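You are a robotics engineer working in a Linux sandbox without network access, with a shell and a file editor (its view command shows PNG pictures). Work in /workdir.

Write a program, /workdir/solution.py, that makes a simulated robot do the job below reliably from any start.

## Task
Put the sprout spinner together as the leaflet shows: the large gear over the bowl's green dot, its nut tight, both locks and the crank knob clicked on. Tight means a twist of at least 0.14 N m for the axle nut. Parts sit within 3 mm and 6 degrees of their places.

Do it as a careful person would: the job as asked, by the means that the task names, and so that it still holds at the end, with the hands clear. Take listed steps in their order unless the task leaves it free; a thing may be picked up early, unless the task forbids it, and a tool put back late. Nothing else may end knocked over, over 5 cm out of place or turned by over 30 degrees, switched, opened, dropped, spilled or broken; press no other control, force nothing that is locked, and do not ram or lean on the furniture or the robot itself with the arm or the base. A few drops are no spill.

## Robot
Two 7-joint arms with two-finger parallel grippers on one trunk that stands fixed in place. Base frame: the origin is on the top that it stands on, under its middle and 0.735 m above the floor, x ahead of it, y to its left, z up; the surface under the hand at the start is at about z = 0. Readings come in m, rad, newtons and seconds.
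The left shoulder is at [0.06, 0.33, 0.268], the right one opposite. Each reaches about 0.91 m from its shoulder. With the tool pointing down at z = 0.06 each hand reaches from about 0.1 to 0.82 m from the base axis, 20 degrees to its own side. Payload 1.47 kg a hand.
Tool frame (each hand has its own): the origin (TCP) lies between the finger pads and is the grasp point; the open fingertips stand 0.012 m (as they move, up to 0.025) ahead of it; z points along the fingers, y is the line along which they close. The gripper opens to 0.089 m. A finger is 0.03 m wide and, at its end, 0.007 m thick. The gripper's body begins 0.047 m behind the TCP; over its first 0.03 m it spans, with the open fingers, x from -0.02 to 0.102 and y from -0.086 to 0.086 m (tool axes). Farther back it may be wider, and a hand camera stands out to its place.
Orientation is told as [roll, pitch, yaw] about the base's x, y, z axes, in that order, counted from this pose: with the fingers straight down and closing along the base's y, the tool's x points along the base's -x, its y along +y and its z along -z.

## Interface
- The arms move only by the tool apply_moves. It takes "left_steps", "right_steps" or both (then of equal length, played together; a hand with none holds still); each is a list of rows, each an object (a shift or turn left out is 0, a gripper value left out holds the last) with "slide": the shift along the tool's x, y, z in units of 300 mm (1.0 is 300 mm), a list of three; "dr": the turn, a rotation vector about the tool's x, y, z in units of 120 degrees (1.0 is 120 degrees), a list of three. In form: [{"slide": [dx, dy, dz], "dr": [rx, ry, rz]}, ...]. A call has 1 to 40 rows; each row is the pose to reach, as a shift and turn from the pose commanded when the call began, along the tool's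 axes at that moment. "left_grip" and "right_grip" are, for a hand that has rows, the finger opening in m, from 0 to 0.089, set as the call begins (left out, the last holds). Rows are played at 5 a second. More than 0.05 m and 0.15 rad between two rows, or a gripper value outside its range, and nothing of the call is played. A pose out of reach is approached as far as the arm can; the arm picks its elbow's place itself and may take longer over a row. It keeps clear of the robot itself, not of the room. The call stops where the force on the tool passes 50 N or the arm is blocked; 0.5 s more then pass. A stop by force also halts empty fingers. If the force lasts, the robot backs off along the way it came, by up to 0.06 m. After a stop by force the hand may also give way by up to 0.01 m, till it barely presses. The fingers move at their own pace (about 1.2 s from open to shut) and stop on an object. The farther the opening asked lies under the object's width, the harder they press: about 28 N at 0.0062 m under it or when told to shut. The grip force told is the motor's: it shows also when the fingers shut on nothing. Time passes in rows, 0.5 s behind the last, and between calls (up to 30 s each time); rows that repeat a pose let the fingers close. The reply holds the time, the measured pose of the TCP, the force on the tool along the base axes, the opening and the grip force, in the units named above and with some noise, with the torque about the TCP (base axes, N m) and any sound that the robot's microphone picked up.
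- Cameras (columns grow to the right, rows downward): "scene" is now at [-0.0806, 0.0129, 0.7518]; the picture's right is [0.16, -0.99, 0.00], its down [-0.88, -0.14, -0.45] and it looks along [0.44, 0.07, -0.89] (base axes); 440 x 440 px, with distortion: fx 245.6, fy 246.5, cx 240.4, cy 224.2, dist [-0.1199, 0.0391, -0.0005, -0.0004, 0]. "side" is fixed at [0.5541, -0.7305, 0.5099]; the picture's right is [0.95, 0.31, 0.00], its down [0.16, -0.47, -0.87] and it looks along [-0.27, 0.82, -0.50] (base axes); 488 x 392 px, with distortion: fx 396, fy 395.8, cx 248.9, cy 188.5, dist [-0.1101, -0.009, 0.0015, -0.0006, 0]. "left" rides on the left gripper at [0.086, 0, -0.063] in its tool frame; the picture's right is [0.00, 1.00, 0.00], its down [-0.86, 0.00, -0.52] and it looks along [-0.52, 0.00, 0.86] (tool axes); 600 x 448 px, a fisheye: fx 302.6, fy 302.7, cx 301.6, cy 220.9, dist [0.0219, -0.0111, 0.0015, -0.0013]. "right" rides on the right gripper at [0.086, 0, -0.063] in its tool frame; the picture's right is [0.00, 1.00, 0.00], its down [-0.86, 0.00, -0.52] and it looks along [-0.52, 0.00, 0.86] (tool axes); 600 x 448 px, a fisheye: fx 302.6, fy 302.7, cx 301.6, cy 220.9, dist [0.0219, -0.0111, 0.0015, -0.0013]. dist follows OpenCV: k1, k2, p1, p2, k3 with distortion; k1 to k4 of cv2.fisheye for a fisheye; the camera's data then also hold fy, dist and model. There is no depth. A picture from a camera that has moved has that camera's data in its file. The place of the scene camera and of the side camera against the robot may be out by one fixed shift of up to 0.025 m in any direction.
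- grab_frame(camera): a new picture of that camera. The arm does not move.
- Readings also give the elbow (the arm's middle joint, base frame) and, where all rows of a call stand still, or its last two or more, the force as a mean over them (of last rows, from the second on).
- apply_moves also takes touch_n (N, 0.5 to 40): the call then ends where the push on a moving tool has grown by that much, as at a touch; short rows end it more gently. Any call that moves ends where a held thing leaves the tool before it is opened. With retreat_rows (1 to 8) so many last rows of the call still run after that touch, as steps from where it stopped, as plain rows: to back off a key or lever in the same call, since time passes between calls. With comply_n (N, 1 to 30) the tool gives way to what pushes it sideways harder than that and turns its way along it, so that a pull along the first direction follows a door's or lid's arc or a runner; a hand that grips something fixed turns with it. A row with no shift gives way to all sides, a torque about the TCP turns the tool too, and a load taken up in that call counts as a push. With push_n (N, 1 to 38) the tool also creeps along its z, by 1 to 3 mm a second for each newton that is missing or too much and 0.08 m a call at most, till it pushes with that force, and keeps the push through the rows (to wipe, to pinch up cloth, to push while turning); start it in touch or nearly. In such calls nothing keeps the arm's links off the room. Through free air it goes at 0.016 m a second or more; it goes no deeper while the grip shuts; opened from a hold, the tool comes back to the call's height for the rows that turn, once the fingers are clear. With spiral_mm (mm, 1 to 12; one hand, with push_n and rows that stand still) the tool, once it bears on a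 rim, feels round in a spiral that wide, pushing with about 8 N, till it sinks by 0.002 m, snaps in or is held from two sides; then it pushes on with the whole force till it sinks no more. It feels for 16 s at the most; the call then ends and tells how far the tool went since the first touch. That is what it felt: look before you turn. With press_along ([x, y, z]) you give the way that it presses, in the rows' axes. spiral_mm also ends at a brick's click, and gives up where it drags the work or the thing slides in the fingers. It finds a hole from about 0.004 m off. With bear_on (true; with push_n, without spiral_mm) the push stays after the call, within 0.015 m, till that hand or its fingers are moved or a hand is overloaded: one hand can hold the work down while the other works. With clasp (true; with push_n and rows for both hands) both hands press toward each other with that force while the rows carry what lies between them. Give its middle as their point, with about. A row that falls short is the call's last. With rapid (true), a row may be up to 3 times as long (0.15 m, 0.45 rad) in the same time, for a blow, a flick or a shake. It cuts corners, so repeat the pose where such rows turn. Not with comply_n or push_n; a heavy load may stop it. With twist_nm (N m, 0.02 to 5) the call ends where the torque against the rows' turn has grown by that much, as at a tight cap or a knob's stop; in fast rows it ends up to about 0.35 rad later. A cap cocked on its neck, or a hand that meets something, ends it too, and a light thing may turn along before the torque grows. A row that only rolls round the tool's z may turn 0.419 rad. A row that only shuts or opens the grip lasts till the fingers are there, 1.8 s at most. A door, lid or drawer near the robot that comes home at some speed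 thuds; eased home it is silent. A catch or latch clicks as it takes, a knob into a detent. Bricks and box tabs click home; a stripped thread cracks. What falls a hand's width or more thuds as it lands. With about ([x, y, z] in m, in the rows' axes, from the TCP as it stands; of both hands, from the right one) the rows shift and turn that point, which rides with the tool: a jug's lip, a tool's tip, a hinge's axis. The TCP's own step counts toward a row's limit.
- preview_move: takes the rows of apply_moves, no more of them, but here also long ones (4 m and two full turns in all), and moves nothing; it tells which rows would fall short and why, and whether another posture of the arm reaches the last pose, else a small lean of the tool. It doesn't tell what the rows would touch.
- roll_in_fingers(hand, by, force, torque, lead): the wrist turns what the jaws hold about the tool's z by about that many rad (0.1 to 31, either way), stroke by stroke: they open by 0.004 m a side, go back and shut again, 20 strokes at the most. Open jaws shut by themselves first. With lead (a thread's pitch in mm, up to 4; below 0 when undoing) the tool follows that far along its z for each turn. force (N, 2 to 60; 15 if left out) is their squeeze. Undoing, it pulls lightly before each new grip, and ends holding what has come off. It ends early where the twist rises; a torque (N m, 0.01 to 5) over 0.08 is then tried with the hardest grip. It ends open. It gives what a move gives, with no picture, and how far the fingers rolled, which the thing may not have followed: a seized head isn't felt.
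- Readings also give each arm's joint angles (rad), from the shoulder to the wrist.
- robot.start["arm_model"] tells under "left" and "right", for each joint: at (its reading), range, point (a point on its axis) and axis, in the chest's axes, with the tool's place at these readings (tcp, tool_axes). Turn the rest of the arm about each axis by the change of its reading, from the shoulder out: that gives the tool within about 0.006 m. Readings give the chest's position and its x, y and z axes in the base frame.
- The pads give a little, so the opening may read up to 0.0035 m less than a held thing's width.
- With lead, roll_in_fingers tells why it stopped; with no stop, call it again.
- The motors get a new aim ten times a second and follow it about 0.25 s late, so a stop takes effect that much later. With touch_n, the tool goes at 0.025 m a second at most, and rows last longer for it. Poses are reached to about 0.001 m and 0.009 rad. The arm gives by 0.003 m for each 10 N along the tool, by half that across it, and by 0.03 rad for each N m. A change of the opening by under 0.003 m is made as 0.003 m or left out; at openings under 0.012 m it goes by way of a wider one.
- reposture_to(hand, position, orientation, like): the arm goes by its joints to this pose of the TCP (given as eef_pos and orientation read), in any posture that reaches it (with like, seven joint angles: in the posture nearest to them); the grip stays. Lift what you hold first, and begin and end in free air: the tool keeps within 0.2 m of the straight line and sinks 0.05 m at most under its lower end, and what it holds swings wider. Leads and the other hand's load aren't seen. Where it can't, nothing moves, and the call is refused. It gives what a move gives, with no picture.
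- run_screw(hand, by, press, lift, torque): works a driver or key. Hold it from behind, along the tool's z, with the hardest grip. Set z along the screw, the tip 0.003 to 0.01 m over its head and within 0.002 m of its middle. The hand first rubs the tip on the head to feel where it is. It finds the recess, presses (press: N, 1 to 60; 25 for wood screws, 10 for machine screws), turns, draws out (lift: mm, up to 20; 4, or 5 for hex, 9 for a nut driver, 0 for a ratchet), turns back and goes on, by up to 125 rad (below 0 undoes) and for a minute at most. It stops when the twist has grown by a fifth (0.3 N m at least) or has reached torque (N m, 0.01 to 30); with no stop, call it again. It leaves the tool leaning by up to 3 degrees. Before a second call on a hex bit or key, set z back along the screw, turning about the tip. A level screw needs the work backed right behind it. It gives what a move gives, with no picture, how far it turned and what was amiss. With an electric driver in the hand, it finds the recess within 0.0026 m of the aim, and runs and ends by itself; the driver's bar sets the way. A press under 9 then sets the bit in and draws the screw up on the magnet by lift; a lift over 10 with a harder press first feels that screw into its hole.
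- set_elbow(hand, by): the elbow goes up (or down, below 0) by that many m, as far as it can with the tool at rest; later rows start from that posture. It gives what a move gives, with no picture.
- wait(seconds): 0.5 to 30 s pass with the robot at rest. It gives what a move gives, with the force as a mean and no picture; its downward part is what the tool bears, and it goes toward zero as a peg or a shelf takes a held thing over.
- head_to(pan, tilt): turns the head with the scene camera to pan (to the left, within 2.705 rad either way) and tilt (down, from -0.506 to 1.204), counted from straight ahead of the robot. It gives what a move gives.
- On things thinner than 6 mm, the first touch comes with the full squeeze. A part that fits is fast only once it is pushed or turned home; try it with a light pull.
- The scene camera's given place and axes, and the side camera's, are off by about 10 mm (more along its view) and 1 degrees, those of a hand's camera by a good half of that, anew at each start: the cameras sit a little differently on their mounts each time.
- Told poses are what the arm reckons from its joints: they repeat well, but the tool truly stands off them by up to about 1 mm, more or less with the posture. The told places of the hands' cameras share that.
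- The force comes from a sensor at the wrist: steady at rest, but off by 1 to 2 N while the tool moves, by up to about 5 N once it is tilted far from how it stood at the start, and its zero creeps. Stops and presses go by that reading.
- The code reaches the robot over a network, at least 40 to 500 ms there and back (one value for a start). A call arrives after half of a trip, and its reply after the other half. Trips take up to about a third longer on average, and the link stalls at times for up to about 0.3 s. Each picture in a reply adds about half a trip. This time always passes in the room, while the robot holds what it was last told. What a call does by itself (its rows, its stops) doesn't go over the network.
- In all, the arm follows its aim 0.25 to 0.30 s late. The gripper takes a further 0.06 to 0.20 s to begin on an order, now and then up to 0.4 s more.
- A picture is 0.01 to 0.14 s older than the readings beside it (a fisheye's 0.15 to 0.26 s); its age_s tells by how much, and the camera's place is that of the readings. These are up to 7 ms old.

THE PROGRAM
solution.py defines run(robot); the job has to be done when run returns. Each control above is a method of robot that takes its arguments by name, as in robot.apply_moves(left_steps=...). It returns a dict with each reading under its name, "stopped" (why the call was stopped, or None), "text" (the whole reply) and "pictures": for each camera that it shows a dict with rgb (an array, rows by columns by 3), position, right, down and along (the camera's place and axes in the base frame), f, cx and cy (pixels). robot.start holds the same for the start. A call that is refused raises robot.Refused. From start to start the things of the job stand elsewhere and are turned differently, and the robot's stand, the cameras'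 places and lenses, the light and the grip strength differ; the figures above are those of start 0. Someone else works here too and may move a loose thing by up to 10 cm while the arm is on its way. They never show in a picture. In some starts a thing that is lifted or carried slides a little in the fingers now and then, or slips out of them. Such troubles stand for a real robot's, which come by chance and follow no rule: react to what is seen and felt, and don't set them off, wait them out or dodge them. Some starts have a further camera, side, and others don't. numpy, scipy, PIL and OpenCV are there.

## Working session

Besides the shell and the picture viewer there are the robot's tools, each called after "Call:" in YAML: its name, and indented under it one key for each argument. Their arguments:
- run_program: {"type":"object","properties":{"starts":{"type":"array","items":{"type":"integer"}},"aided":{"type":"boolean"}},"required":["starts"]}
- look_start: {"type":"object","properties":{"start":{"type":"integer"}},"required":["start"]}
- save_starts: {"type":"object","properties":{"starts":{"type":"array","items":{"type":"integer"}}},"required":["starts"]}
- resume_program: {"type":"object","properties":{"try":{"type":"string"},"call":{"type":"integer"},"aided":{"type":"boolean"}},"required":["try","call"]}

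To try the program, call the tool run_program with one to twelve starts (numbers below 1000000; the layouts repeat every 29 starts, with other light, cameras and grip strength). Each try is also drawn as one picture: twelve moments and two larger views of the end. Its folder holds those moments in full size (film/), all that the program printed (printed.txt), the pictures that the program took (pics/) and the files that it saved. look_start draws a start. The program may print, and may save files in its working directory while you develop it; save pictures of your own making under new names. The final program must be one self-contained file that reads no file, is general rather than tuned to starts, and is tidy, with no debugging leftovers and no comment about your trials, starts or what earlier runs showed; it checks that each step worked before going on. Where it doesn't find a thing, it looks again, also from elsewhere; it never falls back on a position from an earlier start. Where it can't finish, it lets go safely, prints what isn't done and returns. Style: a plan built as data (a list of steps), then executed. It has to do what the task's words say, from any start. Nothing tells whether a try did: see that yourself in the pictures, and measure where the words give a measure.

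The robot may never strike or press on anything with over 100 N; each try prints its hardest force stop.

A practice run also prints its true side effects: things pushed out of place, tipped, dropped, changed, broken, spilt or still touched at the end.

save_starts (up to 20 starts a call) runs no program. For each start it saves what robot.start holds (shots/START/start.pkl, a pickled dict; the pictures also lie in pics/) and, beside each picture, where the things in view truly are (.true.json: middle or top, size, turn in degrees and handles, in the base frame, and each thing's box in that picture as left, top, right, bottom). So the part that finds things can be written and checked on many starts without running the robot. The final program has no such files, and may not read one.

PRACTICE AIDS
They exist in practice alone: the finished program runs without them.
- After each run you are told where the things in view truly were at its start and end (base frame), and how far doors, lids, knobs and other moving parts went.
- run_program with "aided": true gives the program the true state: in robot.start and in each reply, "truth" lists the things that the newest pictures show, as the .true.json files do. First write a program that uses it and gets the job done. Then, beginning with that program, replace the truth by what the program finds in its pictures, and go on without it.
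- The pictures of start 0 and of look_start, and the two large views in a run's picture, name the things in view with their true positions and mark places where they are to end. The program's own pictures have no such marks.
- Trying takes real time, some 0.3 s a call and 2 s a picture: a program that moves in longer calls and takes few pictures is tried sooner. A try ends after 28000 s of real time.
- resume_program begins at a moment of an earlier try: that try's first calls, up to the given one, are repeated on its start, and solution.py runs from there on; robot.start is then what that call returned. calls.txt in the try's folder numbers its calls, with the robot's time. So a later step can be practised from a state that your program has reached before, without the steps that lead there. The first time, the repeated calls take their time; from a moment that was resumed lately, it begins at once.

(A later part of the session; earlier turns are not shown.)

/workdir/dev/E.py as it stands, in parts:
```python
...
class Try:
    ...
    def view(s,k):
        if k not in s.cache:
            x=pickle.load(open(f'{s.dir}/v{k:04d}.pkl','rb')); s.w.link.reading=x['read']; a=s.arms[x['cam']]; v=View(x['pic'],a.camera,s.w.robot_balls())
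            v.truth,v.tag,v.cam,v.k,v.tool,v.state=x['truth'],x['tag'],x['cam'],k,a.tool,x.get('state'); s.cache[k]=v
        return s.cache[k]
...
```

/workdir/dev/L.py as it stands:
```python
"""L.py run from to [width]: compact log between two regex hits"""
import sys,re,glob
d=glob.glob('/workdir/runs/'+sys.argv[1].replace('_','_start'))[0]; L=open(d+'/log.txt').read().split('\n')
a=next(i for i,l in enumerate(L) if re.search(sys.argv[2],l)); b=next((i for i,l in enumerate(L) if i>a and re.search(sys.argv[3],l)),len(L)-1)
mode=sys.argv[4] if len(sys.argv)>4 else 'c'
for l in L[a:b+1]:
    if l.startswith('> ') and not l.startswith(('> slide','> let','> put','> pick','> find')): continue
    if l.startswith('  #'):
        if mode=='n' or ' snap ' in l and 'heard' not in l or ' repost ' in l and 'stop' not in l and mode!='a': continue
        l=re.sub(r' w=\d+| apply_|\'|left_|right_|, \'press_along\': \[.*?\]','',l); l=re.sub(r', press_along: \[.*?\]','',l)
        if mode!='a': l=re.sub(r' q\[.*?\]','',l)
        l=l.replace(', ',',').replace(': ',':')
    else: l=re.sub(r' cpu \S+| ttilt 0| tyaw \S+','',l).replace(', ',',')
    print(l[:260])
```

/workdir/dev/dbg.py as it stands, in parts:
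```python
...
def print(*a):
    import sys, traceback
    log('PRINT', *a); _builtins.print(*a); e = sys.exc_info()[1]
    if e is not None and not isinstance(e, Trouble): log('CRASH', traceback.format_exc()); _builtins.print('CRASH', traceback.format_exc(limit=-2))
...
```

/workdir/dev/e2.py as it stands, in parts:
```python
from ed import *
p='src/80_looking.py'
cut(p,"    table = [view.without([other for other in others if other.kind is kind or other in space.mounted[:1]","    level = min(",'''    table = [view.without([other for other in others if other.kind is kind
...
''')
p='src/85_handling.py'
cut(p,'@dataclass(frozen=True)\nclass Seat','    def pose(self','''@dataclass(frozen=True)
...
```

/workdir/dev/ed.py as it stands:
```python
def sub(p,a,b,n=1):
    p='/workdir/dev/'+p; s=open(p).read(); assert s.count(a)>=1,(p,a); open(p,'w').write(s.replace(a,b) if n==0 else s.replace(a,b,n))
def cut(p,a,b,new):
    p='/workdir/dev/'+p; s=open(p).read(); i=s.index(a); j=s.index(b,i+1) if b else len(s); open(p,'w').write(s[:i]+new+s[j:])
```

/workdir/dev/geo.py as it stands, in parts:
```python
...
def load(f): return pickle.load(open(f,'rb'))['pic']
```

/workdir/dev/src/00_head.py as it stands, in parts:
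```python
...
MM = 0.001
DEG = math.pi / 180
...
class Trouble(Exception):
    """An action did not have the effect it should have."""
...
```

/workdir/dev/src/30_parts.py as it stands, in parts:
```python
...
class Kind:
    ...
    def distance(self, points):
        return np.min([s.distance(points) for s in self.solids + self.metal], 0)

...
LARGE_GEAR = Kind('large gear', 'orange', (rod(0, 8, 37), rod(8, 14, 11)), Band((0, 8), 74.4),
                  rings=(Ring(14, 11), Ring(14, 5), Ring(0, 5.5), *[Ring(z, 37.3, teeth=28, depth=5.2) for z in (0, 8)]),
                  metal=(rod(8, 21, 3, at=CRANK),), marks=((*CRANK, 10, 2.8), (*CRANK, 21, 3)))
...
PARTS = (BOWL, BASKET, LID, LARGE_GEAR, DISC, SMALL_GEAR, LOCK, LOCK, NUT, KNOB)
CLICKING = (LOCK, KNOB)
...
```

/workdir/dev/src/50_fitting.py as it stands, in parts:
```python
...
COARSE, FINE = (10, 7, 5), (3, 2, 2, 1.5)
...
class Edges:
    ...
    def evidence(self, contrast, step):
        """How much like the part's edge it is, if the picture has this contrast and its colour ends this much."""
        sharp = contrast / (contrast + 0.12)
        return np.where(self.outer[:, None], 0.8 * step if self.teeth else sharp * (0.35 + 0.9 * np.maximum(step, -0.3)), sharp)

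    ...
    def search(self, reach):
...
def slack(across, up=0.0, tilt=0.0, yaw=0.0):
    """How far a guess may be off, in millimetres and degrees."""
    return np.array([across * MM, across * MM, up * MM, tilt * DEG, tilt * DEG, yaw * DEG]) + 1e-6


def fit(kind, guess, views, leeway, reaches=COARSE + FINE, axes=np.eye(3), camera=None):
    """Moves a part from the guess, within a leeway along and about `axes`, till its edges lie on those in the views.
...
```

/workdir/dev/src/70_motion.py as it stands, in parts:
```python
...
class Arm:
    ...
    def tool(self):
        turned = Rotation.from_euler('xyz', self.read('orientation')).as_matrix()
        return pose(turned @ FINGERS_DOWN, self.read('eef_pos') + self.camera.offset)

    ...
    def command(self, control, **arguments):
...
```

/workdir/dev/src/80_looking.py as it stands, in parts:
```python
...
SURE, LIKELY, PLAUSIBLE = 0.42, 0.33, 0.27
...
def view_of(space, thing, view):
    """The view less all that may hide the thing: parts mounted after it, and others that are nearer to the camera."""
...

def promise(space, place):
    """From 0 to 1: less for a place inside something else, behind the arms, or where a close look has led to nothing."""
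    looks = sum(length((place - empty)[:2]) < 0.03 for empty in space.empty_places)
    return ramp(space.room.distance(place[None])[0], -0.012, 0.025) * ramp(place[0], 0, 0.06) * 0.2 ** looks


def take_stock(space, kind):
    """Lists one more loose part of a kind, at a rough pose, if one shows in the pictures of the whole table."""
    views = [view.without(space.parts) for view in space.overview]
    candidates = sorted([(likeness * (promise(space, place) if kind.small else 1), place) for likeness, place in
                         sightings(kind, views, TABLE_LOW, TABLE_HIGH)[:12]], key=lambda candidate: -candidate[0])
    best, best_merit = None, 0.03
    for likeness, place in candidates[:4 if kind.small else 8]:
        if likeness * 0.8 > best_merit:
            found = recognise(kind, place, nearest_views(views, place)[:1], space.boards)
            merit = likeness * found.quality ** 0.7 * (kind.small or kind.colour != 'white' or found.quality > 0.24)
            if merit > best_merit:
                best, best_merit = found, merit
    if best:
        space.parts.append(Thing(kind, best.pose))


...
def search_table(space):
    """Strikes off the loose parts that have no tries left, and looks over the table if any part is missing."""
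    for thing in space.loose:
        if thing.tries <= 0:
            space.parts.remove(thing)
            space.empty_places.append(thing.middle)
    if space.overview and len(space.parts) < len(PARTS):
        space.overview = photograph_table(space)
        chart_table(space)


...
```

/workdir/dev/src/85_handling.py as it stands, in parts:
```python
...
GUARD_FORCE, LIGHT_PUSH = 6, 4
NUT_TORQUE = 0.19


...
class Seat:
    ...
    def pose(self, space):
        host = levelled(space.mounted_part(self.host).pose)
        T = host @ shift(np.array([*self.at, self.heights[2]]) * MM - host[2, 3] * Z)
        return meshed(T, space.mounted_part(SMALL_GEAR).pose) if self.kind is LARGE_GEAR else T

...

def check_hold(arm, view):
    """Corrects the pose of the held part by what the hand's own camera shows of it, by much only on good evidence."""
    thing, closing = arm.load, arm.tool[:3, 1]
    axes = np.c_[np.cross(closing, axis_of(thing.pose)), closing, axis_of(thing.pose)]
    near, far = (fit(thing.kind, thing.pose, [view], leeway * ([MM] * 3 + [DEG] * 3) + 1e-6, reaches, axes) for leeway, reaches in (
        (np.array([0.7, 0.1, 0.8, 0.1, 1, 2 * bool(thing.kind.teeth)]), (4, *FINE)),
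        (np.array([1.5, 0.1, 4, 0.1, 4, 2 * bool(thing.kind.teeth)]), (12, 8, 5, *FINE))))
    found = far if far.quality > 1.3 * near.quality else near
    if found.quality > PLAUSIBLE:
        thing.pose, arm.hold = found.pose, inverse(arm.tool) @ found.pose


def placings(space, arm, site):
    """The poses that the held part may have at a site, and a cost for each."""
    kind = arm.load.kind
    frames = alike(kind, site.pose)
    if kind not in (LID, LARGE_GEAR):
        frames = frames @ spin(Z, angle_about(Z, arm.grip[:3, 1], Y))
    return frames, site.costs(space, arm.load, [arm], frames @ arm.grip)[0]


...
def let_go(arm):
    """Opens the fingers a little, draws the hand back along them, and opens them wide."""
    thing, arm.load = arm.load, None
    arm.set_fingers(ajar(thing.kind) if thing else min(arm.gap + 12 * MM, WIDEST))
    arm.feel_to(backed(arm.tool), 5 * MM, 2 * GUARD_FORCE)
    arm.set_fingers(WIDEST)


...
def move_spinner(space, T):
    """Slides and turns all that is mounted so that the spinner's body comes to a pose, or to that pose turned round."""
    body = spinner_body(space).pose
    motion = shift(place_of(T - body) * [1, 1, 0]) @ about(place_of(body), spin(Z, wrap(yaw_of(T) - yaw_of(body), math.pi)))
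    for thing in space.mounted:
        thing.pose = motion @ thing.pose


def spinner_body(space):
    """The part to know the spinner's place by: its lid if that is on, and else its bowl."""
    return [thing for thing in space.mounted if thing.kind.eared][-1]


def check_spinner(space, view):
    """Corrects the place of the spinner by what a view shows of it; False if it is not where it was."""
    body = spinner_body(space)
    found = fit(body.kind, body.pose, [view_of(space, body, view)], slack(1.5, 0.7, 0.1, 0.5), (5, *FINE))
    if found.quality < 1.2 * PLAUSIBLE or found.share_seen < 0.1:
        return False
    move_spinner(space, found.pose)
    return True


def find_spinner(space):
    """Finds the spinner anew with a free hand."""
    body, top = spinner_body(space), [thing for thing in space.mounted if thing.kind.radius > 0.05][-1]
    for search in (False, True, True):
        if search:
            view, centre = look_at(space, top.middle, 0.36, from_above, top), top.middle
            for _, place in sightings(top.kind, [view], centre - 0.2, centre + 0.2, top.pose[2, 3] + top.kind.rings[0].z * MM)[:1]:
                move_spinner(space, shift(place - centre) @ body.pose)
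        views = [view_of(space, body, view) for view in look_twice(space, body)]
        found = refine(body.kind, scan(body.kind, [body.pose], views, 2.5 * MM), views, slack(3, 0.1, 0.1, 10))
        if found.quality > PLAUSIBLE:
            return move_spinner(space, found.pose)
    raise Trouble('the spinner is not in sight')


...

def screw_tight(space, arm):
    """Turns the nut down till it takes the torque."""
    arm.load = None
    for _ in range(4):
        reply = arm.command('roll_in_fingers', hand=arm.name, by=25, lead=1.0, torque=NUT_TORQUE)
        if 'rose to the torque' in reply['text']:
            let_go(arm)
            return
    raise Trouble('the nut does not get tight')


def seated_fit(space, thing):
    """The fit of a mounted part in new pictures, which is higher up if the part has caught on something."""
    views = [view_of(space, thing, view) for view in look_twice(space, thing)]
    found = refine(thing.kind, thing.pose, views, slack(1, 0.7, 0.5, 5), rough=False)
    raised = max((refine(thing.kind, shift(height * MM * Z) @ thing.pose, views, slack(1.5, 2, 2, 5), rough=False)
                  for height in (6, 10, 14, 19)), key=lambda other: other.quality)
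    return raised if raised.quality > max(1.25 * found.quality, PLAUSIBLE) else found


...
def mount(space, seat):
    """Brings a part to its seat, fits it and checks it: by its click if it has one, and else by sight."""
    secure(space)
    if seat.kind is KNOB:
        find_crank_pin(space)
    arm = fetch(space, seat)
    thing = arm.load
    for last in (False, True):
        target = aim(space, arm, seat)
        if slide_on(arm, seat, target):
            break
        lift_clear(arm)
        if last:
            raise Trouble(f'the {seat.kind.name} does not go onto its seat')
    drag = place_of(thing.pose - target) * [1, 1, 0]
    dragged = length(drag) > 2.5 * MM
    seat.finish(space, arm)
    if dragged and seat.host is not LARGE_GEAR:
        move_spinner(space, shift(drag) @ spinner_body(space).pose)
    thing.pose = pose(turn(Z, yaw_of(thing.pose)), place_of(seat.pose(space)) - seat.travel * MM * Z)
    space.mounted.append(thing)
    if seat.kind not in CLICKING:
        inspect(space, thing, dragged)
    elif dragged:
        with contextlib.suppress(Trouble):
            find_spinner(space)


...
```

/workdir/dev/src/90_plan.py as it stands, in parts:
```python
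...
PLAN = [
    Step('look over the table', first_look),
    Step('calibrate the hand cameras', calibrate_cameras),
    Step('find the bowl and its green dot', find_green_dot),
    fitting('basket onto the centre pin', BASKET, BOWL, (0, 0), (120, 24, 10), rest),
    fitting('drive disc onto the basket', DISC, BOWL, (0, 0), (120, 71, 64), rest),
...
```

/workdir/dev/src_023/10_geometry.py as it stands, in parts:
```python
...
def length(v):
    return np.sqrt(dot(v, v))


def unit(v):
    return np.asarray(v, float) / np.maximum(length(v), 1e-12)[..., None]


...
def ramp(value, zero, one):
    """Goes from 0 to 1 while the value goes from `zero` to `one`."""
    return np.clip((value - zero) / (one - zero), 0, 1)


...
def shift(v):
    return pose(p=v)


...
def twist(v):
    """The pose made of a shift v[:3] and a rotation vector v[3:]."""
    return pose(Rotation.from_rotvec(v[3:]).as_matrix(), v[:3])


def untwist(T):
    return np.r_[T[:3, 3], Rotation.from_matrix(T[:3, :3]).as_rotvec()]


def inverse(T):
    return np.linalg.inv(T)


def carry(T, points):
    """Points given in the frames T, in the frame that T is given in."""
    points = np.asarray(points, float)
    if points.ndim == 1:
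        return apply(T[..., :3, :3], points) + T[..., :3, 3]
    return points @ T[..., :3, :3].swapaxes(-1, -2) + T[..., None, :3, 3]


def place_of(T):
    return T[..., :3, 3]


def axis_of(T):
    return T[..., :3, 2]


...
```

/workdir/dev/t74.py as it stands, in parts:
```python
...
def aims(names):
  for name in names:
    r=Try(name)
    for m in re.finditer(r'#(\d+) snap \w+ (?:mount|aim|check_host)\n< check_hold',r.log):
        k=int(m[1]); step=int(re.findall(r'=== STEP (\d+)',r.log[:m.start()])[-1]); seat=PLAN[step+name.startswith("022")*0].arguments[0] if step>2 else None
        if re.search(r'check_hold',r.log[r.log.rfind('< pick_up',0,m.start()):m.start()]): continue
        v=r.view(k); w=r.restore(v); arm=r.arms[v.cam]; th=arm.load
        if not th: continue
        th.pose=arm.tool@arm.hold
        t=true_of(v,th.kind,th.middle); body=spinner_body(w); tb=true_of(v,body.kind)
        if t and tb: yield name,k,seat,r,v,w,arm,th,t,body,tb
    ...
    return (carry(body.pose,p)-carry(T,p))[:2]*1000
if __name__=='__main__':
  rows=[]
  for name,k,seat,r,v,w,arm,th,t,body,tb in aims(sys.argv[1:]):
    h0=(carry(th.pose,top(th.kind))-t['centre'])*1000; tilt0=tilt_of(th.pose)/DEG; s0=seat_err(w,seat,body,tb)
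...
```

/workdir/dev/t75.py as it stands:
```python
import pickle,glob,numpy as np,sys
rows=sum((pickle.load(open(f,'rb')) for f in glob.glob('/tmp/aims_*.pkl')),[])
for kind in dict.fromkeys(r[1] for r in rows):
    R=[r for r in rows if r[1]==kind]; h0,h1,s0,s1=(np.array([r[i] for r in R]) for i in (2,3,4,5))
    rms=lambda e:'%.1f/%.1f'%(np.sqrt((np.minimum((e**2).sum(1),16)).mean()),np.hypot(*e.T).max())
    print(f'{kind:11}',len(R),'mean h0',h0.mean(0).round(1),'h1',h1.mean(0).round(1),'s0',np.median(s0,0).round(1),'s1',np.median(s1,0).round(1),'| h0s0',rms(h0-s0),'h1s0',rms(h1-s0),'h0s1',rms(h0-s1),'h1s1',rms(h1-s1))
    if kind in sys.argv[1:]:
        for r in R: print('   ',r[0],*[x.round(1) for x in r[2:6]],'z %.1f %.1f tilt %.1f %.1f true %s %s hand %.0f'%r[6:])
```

```bash
cd /workdir/dev; python - <<'EOF'
from ed import *
sub('t74.py','; seat=PLAN[step+name.startswith("022")*0].arguments[0] if step>2 else None','')
sub('t74.py',"        th.pose=arm.tool@arm.hold\n","        th.pose=arm.tool@arm.hold; seat=min([s.arguments[0] for s in PLAN if s.arguments and s.arguments[0].kind is th.kind],key=lambda s:length(place_of(s.pose(w))-th.middle))\n")
sub('t74.py',"if __name__=='__main__':\n","if __name__=='__main__':\n  import E; G=fit.__globals__; G['BLUR_PIXELS']=float(os.environ.get('BL',.5))\n")
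sub('t75.py',"'h1s1',rms(h1-s1))","'h1s1',rms(h1-s1),'half',rms((h1+h0-s1-s0)/2),'h1 shalf',rms(h1-(s1+s0)/2),'z',np.round(np.std([r[7] for r in R]),1))")
sub('t75.py',"'mean h0',h0.mean(0).round(1),'h1',h1.mean(0).round(1),'s0',np.median(s0,0).round(1),'s1',np.median(s1,0).round(1),","")
EOF
for bl in 0.001 0.5; do rm -f /tmp/aims_*; export BL=$bl; python t74.py 022_0 022_1 022_3 022_4 022_7 022_12 023_2 023_5 023_6 >/tmp/a.txt 2>&1 & python t74.py 023_9 023_10 023_11 023_16 023_17 023_18 023_22 023_23 023_27; wait; cat /tmp/a.txt; echo BL $bl; python t75.py $([ $bl = 0.5 ] && echo knob); done
```

```text
BL 0.001
basket      18 | h0s0 1.6/3.0 h1s0 1.5/3.2 h0s1 1.3/3.0 h1s1 1.1/3.6 half 1.2/2.7 h1 shalf 1.2/3.4 z 0.9
drive disc  17 | h0s0 1.3/2.2 h1s0 1.1/1.8 h0s1 1.1/1.7 h1s1 0.7/1.2 half 0.9/1.5 h1 shalf 0.8/1.1 z 0.3
lid         18 | h0s0 1.6/3.0 h1s0 1.6/2.9 h0s1 1.5/3.0 h1s1 1.4/2.6 half 1.4/2.3 h1 shalf 1.4/2.2 z 1.0
lock        33 | h0s0 1.5/4.3 h1s0 1.5/4.3 h0s1 1.5/4.3 h1s1 1.5/4.3 half 1.3/4.3 h1 shalf 1.3/4.3 z 0.6
small gear  15 | h0s0 2.4/4.6 h1s0 2.5/4.6 h0s1 2.4/4.4 h1s1 2.4/4.4 half 2.2/4.5 h1 shalf 2.2/4.5 z 0.9
large gear  13 | h0s0 1.6/2.5 h1s0 1.7/2.6 h0s1 1.6/2.8 h1s1 1.6/2.9 half 1.4/2.7 h1 shalf 1.5/2.7 z 0.7
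nut         10 | h0s0 1.5/2.3 h1s0 1.7/2.6 h0s1 1.6/2.5 h1s1 1.7/2.5 half 1.5/2.2 h1 shalf 1.6/2.4 z 0.4
knob        12 | h0s0 1.6/7.3 h1s0 1.6/7.3 h0s1 2.1/6.4 h1s1 2.4/5.9 half 1.7/6.1 h1 shalf 1.9/5.9 z 0.6
BL 0.5
basket      18 | h0s0 1.6/3.0 h1s0 1.5/3.2 h0s1 1.3/3.0 h1s1 1.1/3.6 half 1.2/2.7 h1 shalf 1.2/3.4 z 0.9
drive disc  17 | h0s0 1.3/2.2 h1s0 0.9/1.8 h0s1 1.1/1.7 h1s1 0.7/1.6 half 0.9/1.3 h1 shalf 0.7/1.1 z 0.4
lid         18 | h0s0 1.6/3.0 h1s0 1.5/2.6 h0s1 1.5/3.0 h1s1 1.4/2.8 half 1.4/2.4 h1 shalf 1.4/2.4 z 0.8
lock        33 | h0s0 1.5/4.3 h1s0 1.5/4.3 h0s1 1.5/4.3 h1s1 1.4/4.3 half 1.3/4.3 h1 shalf 1.3/4.3 z 0.6
small gear  15 | h0s0 2.4/4.6 h1s0 2.5/4.6 h0s1 2.4/4.5 h1s1 2.3/4.5 half 2.2/4.5 h1 shalf 2.2/4.5 z 0.9
large gear  13 | h0s0 1.6/2.5 h1s0 1.5/2.2 h0s1 1.5/2.8 h1s1 1.4/2.8 half 1.3/2.3 h1 shalf 1.3/2.3 z 0.7
nut         10 | h0s0 1.5/2.3 h1s0 1.7/2.4 h0s1 1.6/2.5 h1s1 1.6/2.5 half 1.4/2.2 h1 shalf 1.5/2.2 z 0.4
knob        12 | h0s0 1.6/7.3 h1s0 1.5/7.3 h0s1 1.9/6.3 h1s1 1.9/5.8 half 1.6/6.0 h1 shalf 1.7/5.8 z 0.5
    023_10 [ 1.  -0.1] [-0.8 -0.1] [-0.1  0.6] [0.8 0.7] z -0.4 -0.0 tilt 0.1 0.4 true 1 True hand 90
    023_11 [ 1.2 -0.9] [ 1.1 -0.9] [ 0.3 -0.2] [ 0.5 -0.5] z -1.3 -1.2 tilt 0.2 0.4 true 0 True hand 60
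    023_17 [ 0.1 -0.1] [-0.1 -0. ] [-0.   0.8] [-0.   0.8] z -0.1 0.4 tilt 0.1 0.2 true 0 False hand 75
    023_23 [-0.5  0.7] [-0.4  0.6] [-0.8 -0.6] [-0.8 -0.6] z 0.1 -1.0 tilt 0.3 0.2 true 0 False hand 75
    023_23 [-1.   0.3] [-0.4  0.2] [-0.3 -7. ] [ 4.3 -3.2] z -1.5 -0.9 tilt 0.2 0.6 true 1 True hand 15
    022_0 [-0.5 -0.2] [-0.5 -0.2] [-0.1  0.4] [ 1.2 -0.9] z -0.0 -0.0 tilt 0.2 0.2 true 1 True hand 45
    022_1 [ 0.1 -0.1] [-0.8 -0. ] [-0.9  0.6] [-0.7  1.4] z -0.7 -0.9 tilt 0.2 0.2 true 0 True hand 60
    022_3 [-0.1  0.7] [0.1 0.7] [-0.2 -0. ] [ 0.8 -0.4] z 0.8 -0.3 tilt 0.0 0.1 true 2 True hand 45
    022_12 [ 0.1 -0.7] [-0.2 -0.7] [ 1.1 -0.7] [ 1.1 -0.7] z -0.9 0.0 tilt 0.0 0.1 true 0 False hand 75
    022_12 [-1.4  0.7] [-1.4  0.7] [0.1 0.2] [0.7 1.8] z 0.1 0.1 tilt 0.0 0.0 true 0 True hand 15
    022_12 [ 1.1 -0.2] [ 1.1 -0.2] [-0.4 -0.8] [ 0.6 -1.9] z -0.4 -0.5 tilt 0.1 0.1 true 1 True hand 15
    022_12 [-1.  -0.6] [-1.3 -0.5] [-1.  -0.5] [ 0.6 -1.8] z -0.1 -0.5 tilt 0.3 0.4 true 4 True hand 15
```

```bash
cd /workdir/dev; python t75.py "small gear" | grep -A16 "^small"; cd ..; python dev/U.py 022 8 | cut -c1-200; python dev/L.py 023_10 "=== STEP 8" "=== STEP 9" a | grep -v "travel\|repost" | cut -c1-190 | sed -n '4,40p'
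```

```text
small gear  15 | h0s0 2.4/4.6 h1s0 2.5/4.6 h0s1 2.4/4.5 h1s1 2.3/4.5 half 2.2/4.5 h1 shalf 2.2/4.5 z 0.9
    023_9 [-0.6 -0.8] [-1.4 -0.8] [1.7 0.1] [-0.3 -0.1] z 0.7 0.2 tilt 0.1 0.4 true 0 True hand 15
    023_10 [-0.1 -0.1] [-0.4 -0.1] [-1.  -0.5] [ 1.6 -0.3] z -0.6 0.8 tilt 0.1 10.8 true 1 True hand 30
    023_11 [-1.4 -1.3] [-0.8 -1.3] [ 0.1 -0.2] [ 1.5 -0.3] z -0.1 0.4 tilt 0.1 0.1 true 1 True hand 15
    023_16 [-1.5  0.7] [-1.2  0.7] [-0.1 -0.3] [ 0.1 -0.3] z -0.1 0.6 tilt 0.0 0.1 true 1 True hand 15
    023_17 [-2.5  0.6] [-2.4  0.6] [0.7 0.2] [ 0.8 -0.5] z -0.2 0.4 tilt 0.0 0.1 true 0 True hand 15
    023_22 [-1.4  0.6] [-2.1  0.6] [0.6 1.1] [0.1 0.3] z 0.1 -0.5 tilt 0.2 0.1 true 0 True hand 15
    023_23 [ 1.  -0.4] [ 1.1 -0.4] [-0.3 -0.7] [ 0.4 -0. ] z -0.2 0.1 tilt 0.2 0.3 true 1 True hand 14
    022_0 [-2.3  0.2] [-2.2  0.3] [-1.4 -1.1] [1.1 0.7] z -0.3 0.1 tilt 0.0 0.1 true 0 True hand 15
    022_1 [ 1.4 -0.1] [ 1.6 -0.1] [-0.7  0.7] [0.3 1.3] z -0.4 -0.4 tilt 0.2 0.2 true 0 True hand 30
    022_3 [-0.7  0.6] [-0.8  0.6] [1.2 1.5] [-0.1  0.9] z 0.6 0.3 tilt 0.1 0.1 true 1 True hand 15
    022_7 [-1.8 -0.7] [-1.7 -0.7] [-0.1  1.7] [2.5 0.4] z -1.0 -0.0 tilt 0.2 0.7 true 3 True hand 30
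    022_7 [-1.8 -1.2] [-1.7 -1.2] [2.3 1. ] [2.5 0.4] z 3.5 3.4 tilt 0.1 0.7 true 27 True hand 45
    022_12 [ 0.8 -0.5] [ 0.8 -0.5] [0.8 2.6] [ 2. -1.] z 0.4 0.4 tilt 0.2 0.2 true 1 True hand 30
    023_5 [0.6 0.2] [-0.2  0.2] [-0.4 -1.2] [ 0.4 -0.1] z 0.0 0.2 tilt 0.1 8.2 true 1 True hand 30
    023_6 [-0.7 -0.8] [-0.6 -0.8] [-0.2  1.6] [ 0.5 -0. ] z -0.5 -0.3 tilt 0.1 0.1 true 0 True hand 15
large gear  13 | h0s0 1.6/2.5 h1s0 1.5/2.2 h0s1 1.5/2.8 h1s1 1.4/2.8 half 1.3/2.3 h1 shalf 1.3/2.3 z 0.7
sgear 0 117s L(-0.8 -1.1 -2.9) R a15 u3 d4.0 t16 !!the fingers did not shut on the small gear as they should L(1.7 2.8 -0.5) R a-15 u-5 d4.5 t15 H.17/.54(-1.9 1.4 -0.3) NOT 0.2[-1.5 0.9] I.59(0.3 0.2 
sgear 1 85s L(0.5 -0.7 -0.5) R a-30 u7 d2.5 t30 H.44/.60(-1.7 0.3 -0.2) NOT 0.1[0.3 0.6] I.63(-0.4 -0.8 -0.6)
sgear 3 132s L(-1.3 1.4 -1.4) L a60 u-12 d3.0 t39 RELAY0 H.31/.53(-0.9 -0.8 -2.4) L(-0.7 0.2 -0.5) L a15 u5 d4.5 t15 H.38/.55(0.1 -0.7 -0.2) NOT -0.4[0.9 -0.6] I.55(-0.2 -0.6 -0.2)
sgear 7 230s L(-0.1 0.6 -0.1) L a-30 u-1 d2.5 t2 H.33/.51(-1.5 -1.1 2.3) SPIRAL !!the small gear stops 3 mm short of its seat H.31/.50(0.4 -0.1 0.9) L(1.9 0.5 2.5) L a-45 u-1 d-0.0 t45 H.32/.56(-1.7 -
sgear 12 128s L(-0.4 -0.1 -0.5) L a-30 u7 d2.5 t30 !!no arm gets to where it is needed H.31/.50(-0.1 1.2 1.1) L(0.6 -0.7 -0.5) L a-30 u7 d2.5 t30 H.00/.00(-0.8 0.6 0.4) NOT 0.6[0.1 0.8] I.60(0.4 0.8 -
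< locate small gear mid[185.0,346.5,9.5] tilt 0.0 yaw 15.9 ERR[-0.0,0.5,-0.5]
< next_move left a-30 u-3 d1.5 t30 SEAT
> pick_up small gear left
  #227 t=405.8 {steps:1,grip:0.0308} p[233.8,365.1,112.7] F[0.4,-0.6,0.1] M[0.08,0.07,-0.02] gap 30.4 q[-0.23,-0.68,-0.01,2.94,0.03,1.15,0.1]
  #230 t=410.1 {steps:12,touch_n:6} p[196.7,361.9,42.8] F[0.4,-0.4,0.3] M[0.07,0.04,-0.04] gap 30.4 q[-0.55,-0.33,0.03,3.0,0.26,0.98,0.23]
  #231 t=412.2 {steps:7,touch_n:6} p[193.8,357.8,32.9] F[0.6,-0.2,0.7] M[0.06,0.05,-0.04] gap 30.4 q[-0.53,-0.3,0.03,3.01,0.28,0.92,0.22]
  #232 t=413.2 {steps:2} p[194.0,357.9,33.0] F[0.6,-0.1,0.5] M[0.05,0.06,-0.04] gap 30.4 q[-0.53,-0.3,0.03,3.01,0.28,0.92,0.22]
  #233 t=414.2 {steps:2} p[192.7,357.4,33.2] F[0.4,-0.4,0.8] M[0.1,0.03,-0.03] gap 30.4 q[-0.53,-0.3,0.02,3.01,0.28,0.93,0.21]
  #234 t=415.6 {steps:1,grip:0.0} p[192.7,357.5,33.3] F[0.5,-0.4,1.0] M[0.09,0.03,-0.03] gap 18.7 q[-0.53,-0.3,0.02,3.01,0.28,0.93,0.21]
  #235 t=418.4 {steps:11,touch_n:12} p[193.1,357.6,83.0] F[0.6,-0.6,0.2] M[0.09,0.07,-0.06] gap 18.7 q[-0.55,-0.53,0.02,2.98,0.23,1.19,0.27]
< pick_up q 0.61 seen 1.00 small gear mid[184.6,346.0,59.3] tilt 0.4 yaw 15.8 ERR[-0.4,0.0,49.3]
< check_hold q 0.38 seen 0.52 far 0.54 change [1.4,1.1,1.5,6.5,-8.2,0.1] small gear mid[292.8,-86.1,142.7] tilt 10.4 yaw 120.2 ERR[-0.2,-0.1,0.7] ttilt 1
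< check_spinner True q 0.65 seen 0.84 lid mid[295.2,-86.8,100.4] tilt 0.0 yaw -81.1 ERR[1.2,-0.8,0.4]
> slide_on small gear left
  #242 t=428.5 {steps:3} p[278.7,-80.0,162.0] F[0.7,-0.6,0.3] M[0.08,0.11,0.05] gap 18.7 q[1.09,-0.1,0.12,2.51,-1.2,0.53,-1.3]
  #243 t=430.1 {steps:5,touch_n:6} p[279.2,-80.8,143.4] F[0.6,-0.3,0.2] M[0.05,0.1,0.01] gap 18.7 q[1.08,-0.05,0.13,2.51,-1.29,0.52,-1.2]
  #244 t=431.1 {steps:2} p[279.3,-79.8,142.5] F[0.7,-0.5,0.1] M[0.07,0.1,0.03] gap 18.7 q[1.07,-0.05,0.12,2.51,-1.3,0.52,-1.19]
  #245 t=432.1 {steps:2} p[279.3,-79.8,142.5] F[0.7,-0.6,0.1] M[0.08,0.1,0.04] gap 18.7 q[1.07,-0.05,0.12,2.51,-1.3,0.52,-1.19]
  #246 t=433.8 {steps:26,touch_n:3} p[279.2,-80.6,141.2] F[0.5,-0.2,0.6] M[0.06,0.09,0.03] gap 18.7 q[1.07,-0.04,0.13,2.5,-1.3,0.52,-1.19] stopped in row 5 (left hand):the force on the tool 
  #247 t=435.6 {steps:6,push_n:4.1} p[279.2,-80.8,141.2] F[0.3,0.0,3.8] M[0.04,0.07,0.02] gap 18.7 q[1.07,-0.04,0.13,2.5,-1.29,0.52,-1.2]
  #248 t=438.2 {steps:10,push_n:4.1} p[278.3,-85.9,141.0] F[-0.2,1.5,4.4] M[0.08,0.08,0.06] gap 18.7 q[1.13,0.06,0.19,2.37,-1.07,0.8,-1.08]
  #249 t=440.8 {steps:10,push_n:4.1} p[278.8,-91.2,141.3] F[0.0,0.2,3.1] M[0.1,0.04,0.09] gap 18.7 q[1.16,0.19,0.22,2.17,-0.9,1.06,-0.95]
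  #250 t=443.4 {steps:10,push_n:4.1} p[278.1,-85.0,141.1] F[0.5,-1.2,3.8] M[0.05,0.06,0.05] gap 18.7 q[1.09,0.01,0.19,2.43,-1.15,0.69,-1.13]
  #251 t=446.1 {steps:10,push_n:4.1} p[280.1,-77.6,141.4] F[-0.7,-1.8,3.7] M[0.07,0.09,0.04] gap 18.7 q[0.98,-0.08,0.09,2.55,-1.52,0.28,-1.26]
  #252 t=448.8 {steps:10,push_n:4.1} p[284.4,-72.3,141.0] F[-1.6,-1.3,6.0] M[0.01,0.1,-0.04] gap 18.7 q[0.94,-0.01,-0.0,2.41,-2.37,-0.04,-0.81]
  #253 t=451.4 {steps:10,push_n:4.1} p[278.8,-80.5,141.1] F[0.1,1.7,5.3] M[0.14,0.04,0.07] gap 18.7 q[1.02,-0.04,0.18,2.5,-1.28,0.53,-1.2]
  #254 t=464.2 {steps:6,push_n:10.1,spiral_mm:4} p[275.3,-81.0,130.0] F[0.6,-0.7,1.3] M[0.09,0.09,0.07] gap 18.7 q[1.02,-0.01,0.22,2.5,-1.38,0.57,-1.04] the left tool went since the first to
  #255 t=466.1 {steps:6,push_n:4.1} p[275.7,-81.3,129.4] F[0.4,0.0,3.7] M[0.12,0.07,0.09] gap 18.7 q[1.02,-0.01,0.22,2.5,-1.39,0.57,-1.03]
  #256 t=468.7 {steps:10,push_n:4.1} p[274.8,-86.2,128.7] F[0.3,0.6,3.4] M[0.06,0.05,0.03] gap 18.7 q[1.07,0.09,0.27,2.38,-1.17,0.81,-0.96]
  #257 t=471.3 {steps:10,push_n:4.1} p[275.5,-92.0,128.3] F[-0.1,1.3,3.7] M[0.1,0.11,0.09] gap 18.7 q[1.12,0.23,0.3,2.18,-0.98,1.08,-0.85]
  #258 t=473.9 {steps:10,push_n:4.1} p[275.3,-83.8,127.8] F[0.3,-0.4,3.1] M[0.07,0.14,0.07] gap 18.7 q[1.03,0.04,0.26,2.44,-1.25,0.7,-1.0]
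  #259 t=476.5 {steps:10,push_n:4.1} p[278.1,-75.9,127.3] F[-0.2,-0.3,3.0] M[0.09,0.11,0.05] gap 18.7 q[0.92,-0.04,0.16,2.54,-1.77,0.3,-1.0]
  #260 t=479.1 {steps:10,push_n:4.1} p[283.3,-70.8,126.7] F[-0.4,-0.5,4.9] M[0.1,0.13,0.02] gap 18.7 q[0.88,0.01,0.13,2.41,-2.8,0.03,-0.31]
  #261 t=481.7 {steps:10,push_n:4.1} p[276.5,-80.0,126.3] F[0.5,-0.3,3.1] M[0.11,0.11,0.04] gap 18.7 q[0.97,-0.01,0.24,2.51,-1.43,0.53,-1.04]
< slide_on False short 8.1 off [-1.7,-0.3]
  #262 t=484.1 {steps:9,touch_n:12} p[276.8,-80.2,162.5] F[0.6,-0.6,-0.2] M[0.07,0.07,0.05] gap 18.7 q[0.97,-0.11,0.24,2.52,-1.26,0.54,-1.21]
< check_hold q 0.46 seen 0.49 far 0.51 change [0.1,0.1,-0.1,0.7,-0.8,-0.0] small gear mid[295.5,-86.7,141.9] tilt 0.9 yaw 120.3 ERR[0.5,-0.7,0.9] ttilt 5
```

```bash
cd /workdir/dev; cat > e1.py <<'EOF'
from ed import *
cut('src/85_handling.py','def check_hold(','def placings(','''def check_hold(arm, view):
    """Corrects the pose of the held part by what the hand's own camera shows of it, by much only on good evidence.

    The part can slide down and swing between the pads, but only a large one shows its swing.
    """
    thing, closing = arm.load, arm.tool[:3, 1]
    axes = np.c_[np.cross(closing, axis_of(thing.pose)), closing, axis_of(thing.pose)]

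    def moved(aside, down, swing, reaches):
        leeway = np.array([aside, 0.1, down, 0.1, 0.2 if thing.kind.small else swing, 2 if thing.kind.teeth else 1e-3])
        return fit(thing.kind, thing.pose, [view], leeway * np.repeat([MM, DEG], 3), (*reaches, *FINE), axes)

    near, far = moved(0.7, 0.8, 1, (4,)), moved(1, 4, 4, (12, 8, 5))
    found = far if far.quality > 1.3 * near.quality else near
    if found.quality > PLAUSIBLE:
        thing.pose, arm.hold = found.pose, inverse(arm.tool) @ found.pose


''')
cut('src/85_handling.py','def check_spinner(','def find_spinner(','''def check_spinner(space, view):
    """Tells whether a view shows the spinner where it was, and corrects its place a little, the more the steeper the view."""
    body = spinner_body(space)
    found = fit(body.kind, body.pose, [view_of(space, body, view)], slack(1.5, 0.7, 0.1, 0.5), (5, *FINE))
    change = untwist(inverse(body.pose) @ found.pose)
    if found.quality < LIKELY or found.share_seen < 0.1 or length(change[:2]) > 3.5 * MM:
        return False
    trust = 0.7 * ramp(unit(view.eye - carry(body.pose, body.kind.rings[0].centre))[2], 0.25, 0.6)
    move_spinner(space, body.pose @ twist(trust * change))
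    return True


''')
cut('src/85_handling.py','def screw_tight(','def seated_fit(','''def screw_tight(space, arm):
    """Turns the nut down till it takes the torque. One that binds within its first turns is undone again."""
    arm.load, rolled = None, 0
    for _ in range(4):
        text = arm.command('roll_in_fingers', hand=arm.name, by=25, lead=NUT_LEAD, torque=NUT_TORQUE)['text']
        rolled += float(re.search(r'fingers rolled: *([-\\d.]+)', text)[1])
        if 'rose to the torque' in text and rolled > NUT_LEAST_TURNS * 2 * math.pi:
            return let_go(arm)
    arm.command('roll_in_fingers', hand=arm.name, by=-min(rolled + 3, 25), lead=-NUT_LEAD)
    raise Trouble('the nut does not screw down tight')


''')
sub('src/85_handling.py','NUT_TORQUE = 0.19\n','NUT_TORQUE, NUT_LEAD, NUT_LEAST_TURNS = 0.19, 1.0, 3\n')
sub('src/85_handling.py','''    seat.finish(space, arm)
    if dragged and seat.host is not LARGE_GEAR:
        move_spinner(space, shift(drag) @ spinner_body(space).pose)
''','''    if dragged and seat.host is not LARGE_GEAR:
        move_spinner(space, shift(drag) @ spinner_body(space).pose)
    seat.finish(space, arm)
''')
sub('src/85_handling.py','''    if seat.kind not in CLICKING:
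''','''    if seat.finish is rest:
''')
sub('src/85_handling.py','checks it: by its click if it has one, and else by sight.','checks it: by sight, unless its click or its torque has told.')
sub('src/80_looking.py','''    looks = sum(length((place - empty)[:2]) < 0.03 for empty in space.empty_places)
    return ramp(space.room.distance(place[None])[0], -0.012, 0.025) * ramp(place[0], 0, 0.06) * 0.2 ** looks
''','''    looks = sum(length((place - empty)[:2]) < 0.03 for empty in space.empty_places)
    free = ramp(space.room.distance(place[None])[0], -0.012, 0.025) if kind.small else 1
    return free * ramp(place[0], 0, 0.06) * 0.25 ** looks
''')
sub('src/80_looking.py','def promise(space, place):','def promise(space, kind, place):')
sub('src/80_looking.py','likeness * (promise(space, place) if kind.small else 1), place)','likeness * promise(space, kind, place), place)')
sub('src/80_looking.py','None, 0.03','None, 0.015')
sub('src/80_looking.py','if space.overview and len(space.parts) < len(PARTS):','if space.room and not space.room.rough and len(space.parts) < len(PARTS):')
EOF
python e1.py; rm -f /tmp/aims_*; python t74.py 022_0 022_1 022_3 022_4 022_7 022_12 023_2 023_5 023_6 >/tmp/a.txt 2>&1 & python t74.py 023_9 023_10 023_11 023_16 023_17 023_18 023_22 023_23 023_27; wait; cat /tmp/a.txt; python t75.py | cut -c1-90;  python - <<'EOF'
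import pickle,glob
rows=sum((pickle.load(open(f,'rb')) for f in glob.glob('/tmp/aims_*.pkl')),[])
print('not ok',[(r[0],r[1]) for r in rows if not r[11]]); print('tilt',[(r[0],r[1],round(r[9],1),r[10]) for r in rows if abs(r[9]-r[10])>1.7]); print('z',[(r[0],r[1],round(r[6],1),round(r[7],1)) for r in rows if abs(r[7])>2 or abs(r[6])>2.5])
EOF
```

```text
basket      18 | h0s0 1.6/3.0 h1s0 1.5/3.1 h0s1 1.3/3.0 h1s1 1.1/3.3 half 1.2/2.6 h1 shalf
drive disc  17 | h0s0 1.3/2.2 h1s0 0.9/1.8 h0s1 1.1/1.8 h1s1 0.7/1.0 half 0.9/1.4 h1 shalf
lid         18 | h0s0 1.6/3.0 h1s0 1.5/2.7 h0s1 1.5/2.7 h1s1 1.3/2.5 half 1.4/2.3 h1 shalf
lock        33 | h0s0 1.5/4.3 h1s0 1.5/4.3 h0s1 1.4/4.3 h1s1 1.5/4.3 half 1.5/4.3 h1 shalf
small gear  15 | h0s0 2.4/4.6 h1s0 2.5/4.6 h0s1 2.4/4.6 h1s1 2.4/4.6 half 2.3/4.6 h1 shalf
large gear  13 | h0s0 1.6/2.5 h1s0 1.6/2.5 h0s1 1.4/2.5 h1s1 1.4/2.5 half 1.4/2.5 h1 shalf
nut         10 | h0s0 1.5/2.3 h1s0 1.6/2.4 h0s1 1.4/2.2 h1s1 1.5/2.2 half 1.4/2.2 h1 shalf
knob        12 | h0s0 1.6/7.3 h1s0 1.5/7.3 h0s1 1.7/7.3 h1s1 1.7/7.3 half 1.6/7.3 h1 shalf
not ok [('023_11', 'basket'), ('023_16', 'lock'), ('023_17', 'knob'), ('023_22', 'lock'), ('023_23', 'knob'), ('023_23', 'knob'), ('023_27', 'basket'), ('022_7', 'basket'), ('022_12', 'lock'), ('022_12', 'small gear'), ('022_12', 'knob'), ('023_2', 'lock'), ('023_6', 'lid')]
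tilt [('023_9', 'large gear', 0.2, 2), ('023_10', 'large gear', 4.6, 1), ('023_16', 'lock', 0.2, 3), ('023_22', 'lock', 0.2, 2), ('023_23', 'basket', 6.0, 4), ('023_23', 'large gear', 0.2, 3), ('022_0', 'lock', 0.1, 2), ('022_0', 'lock', 0.1, 3), ('022_3', 'knob', 0.1, 2), ('022_7', 'small gear', 0.2, 3), ('022_7', 'small gear', 0.1, 27), ('022_12', 'lock', 0.0, 3), ('022_12', 'knob', 0.3, 4), ('023_2', 'lock', 0.7, 16), ('023_5', 'lock', 0.3, 3), ('023_5', 'large gear', 0.2, 22)]
z [('023_10', 'basket', np.float64(2.6), np.float64(-0.6)), ('023_10', 'drive disc', np.float64(2.7), np.float64(-1.6)), ('023_10', 'lid', np.float64(5.8), np.float64(1.3)), ('023_11', 'large gear', np.float64(-1.3), np.float64(-2.6)), ('023_22', 'lid', np.float64(6.5), np.float64(-0.2)), ('023_23', 'basket', np.float64(1.8), np.float64(-4.1)), ('023_23', 'lid', np.float64(4.6), np.float64(1.1)), ('022_7', 'small gear', np.float64(3.5), np.float64(3.4))]
```

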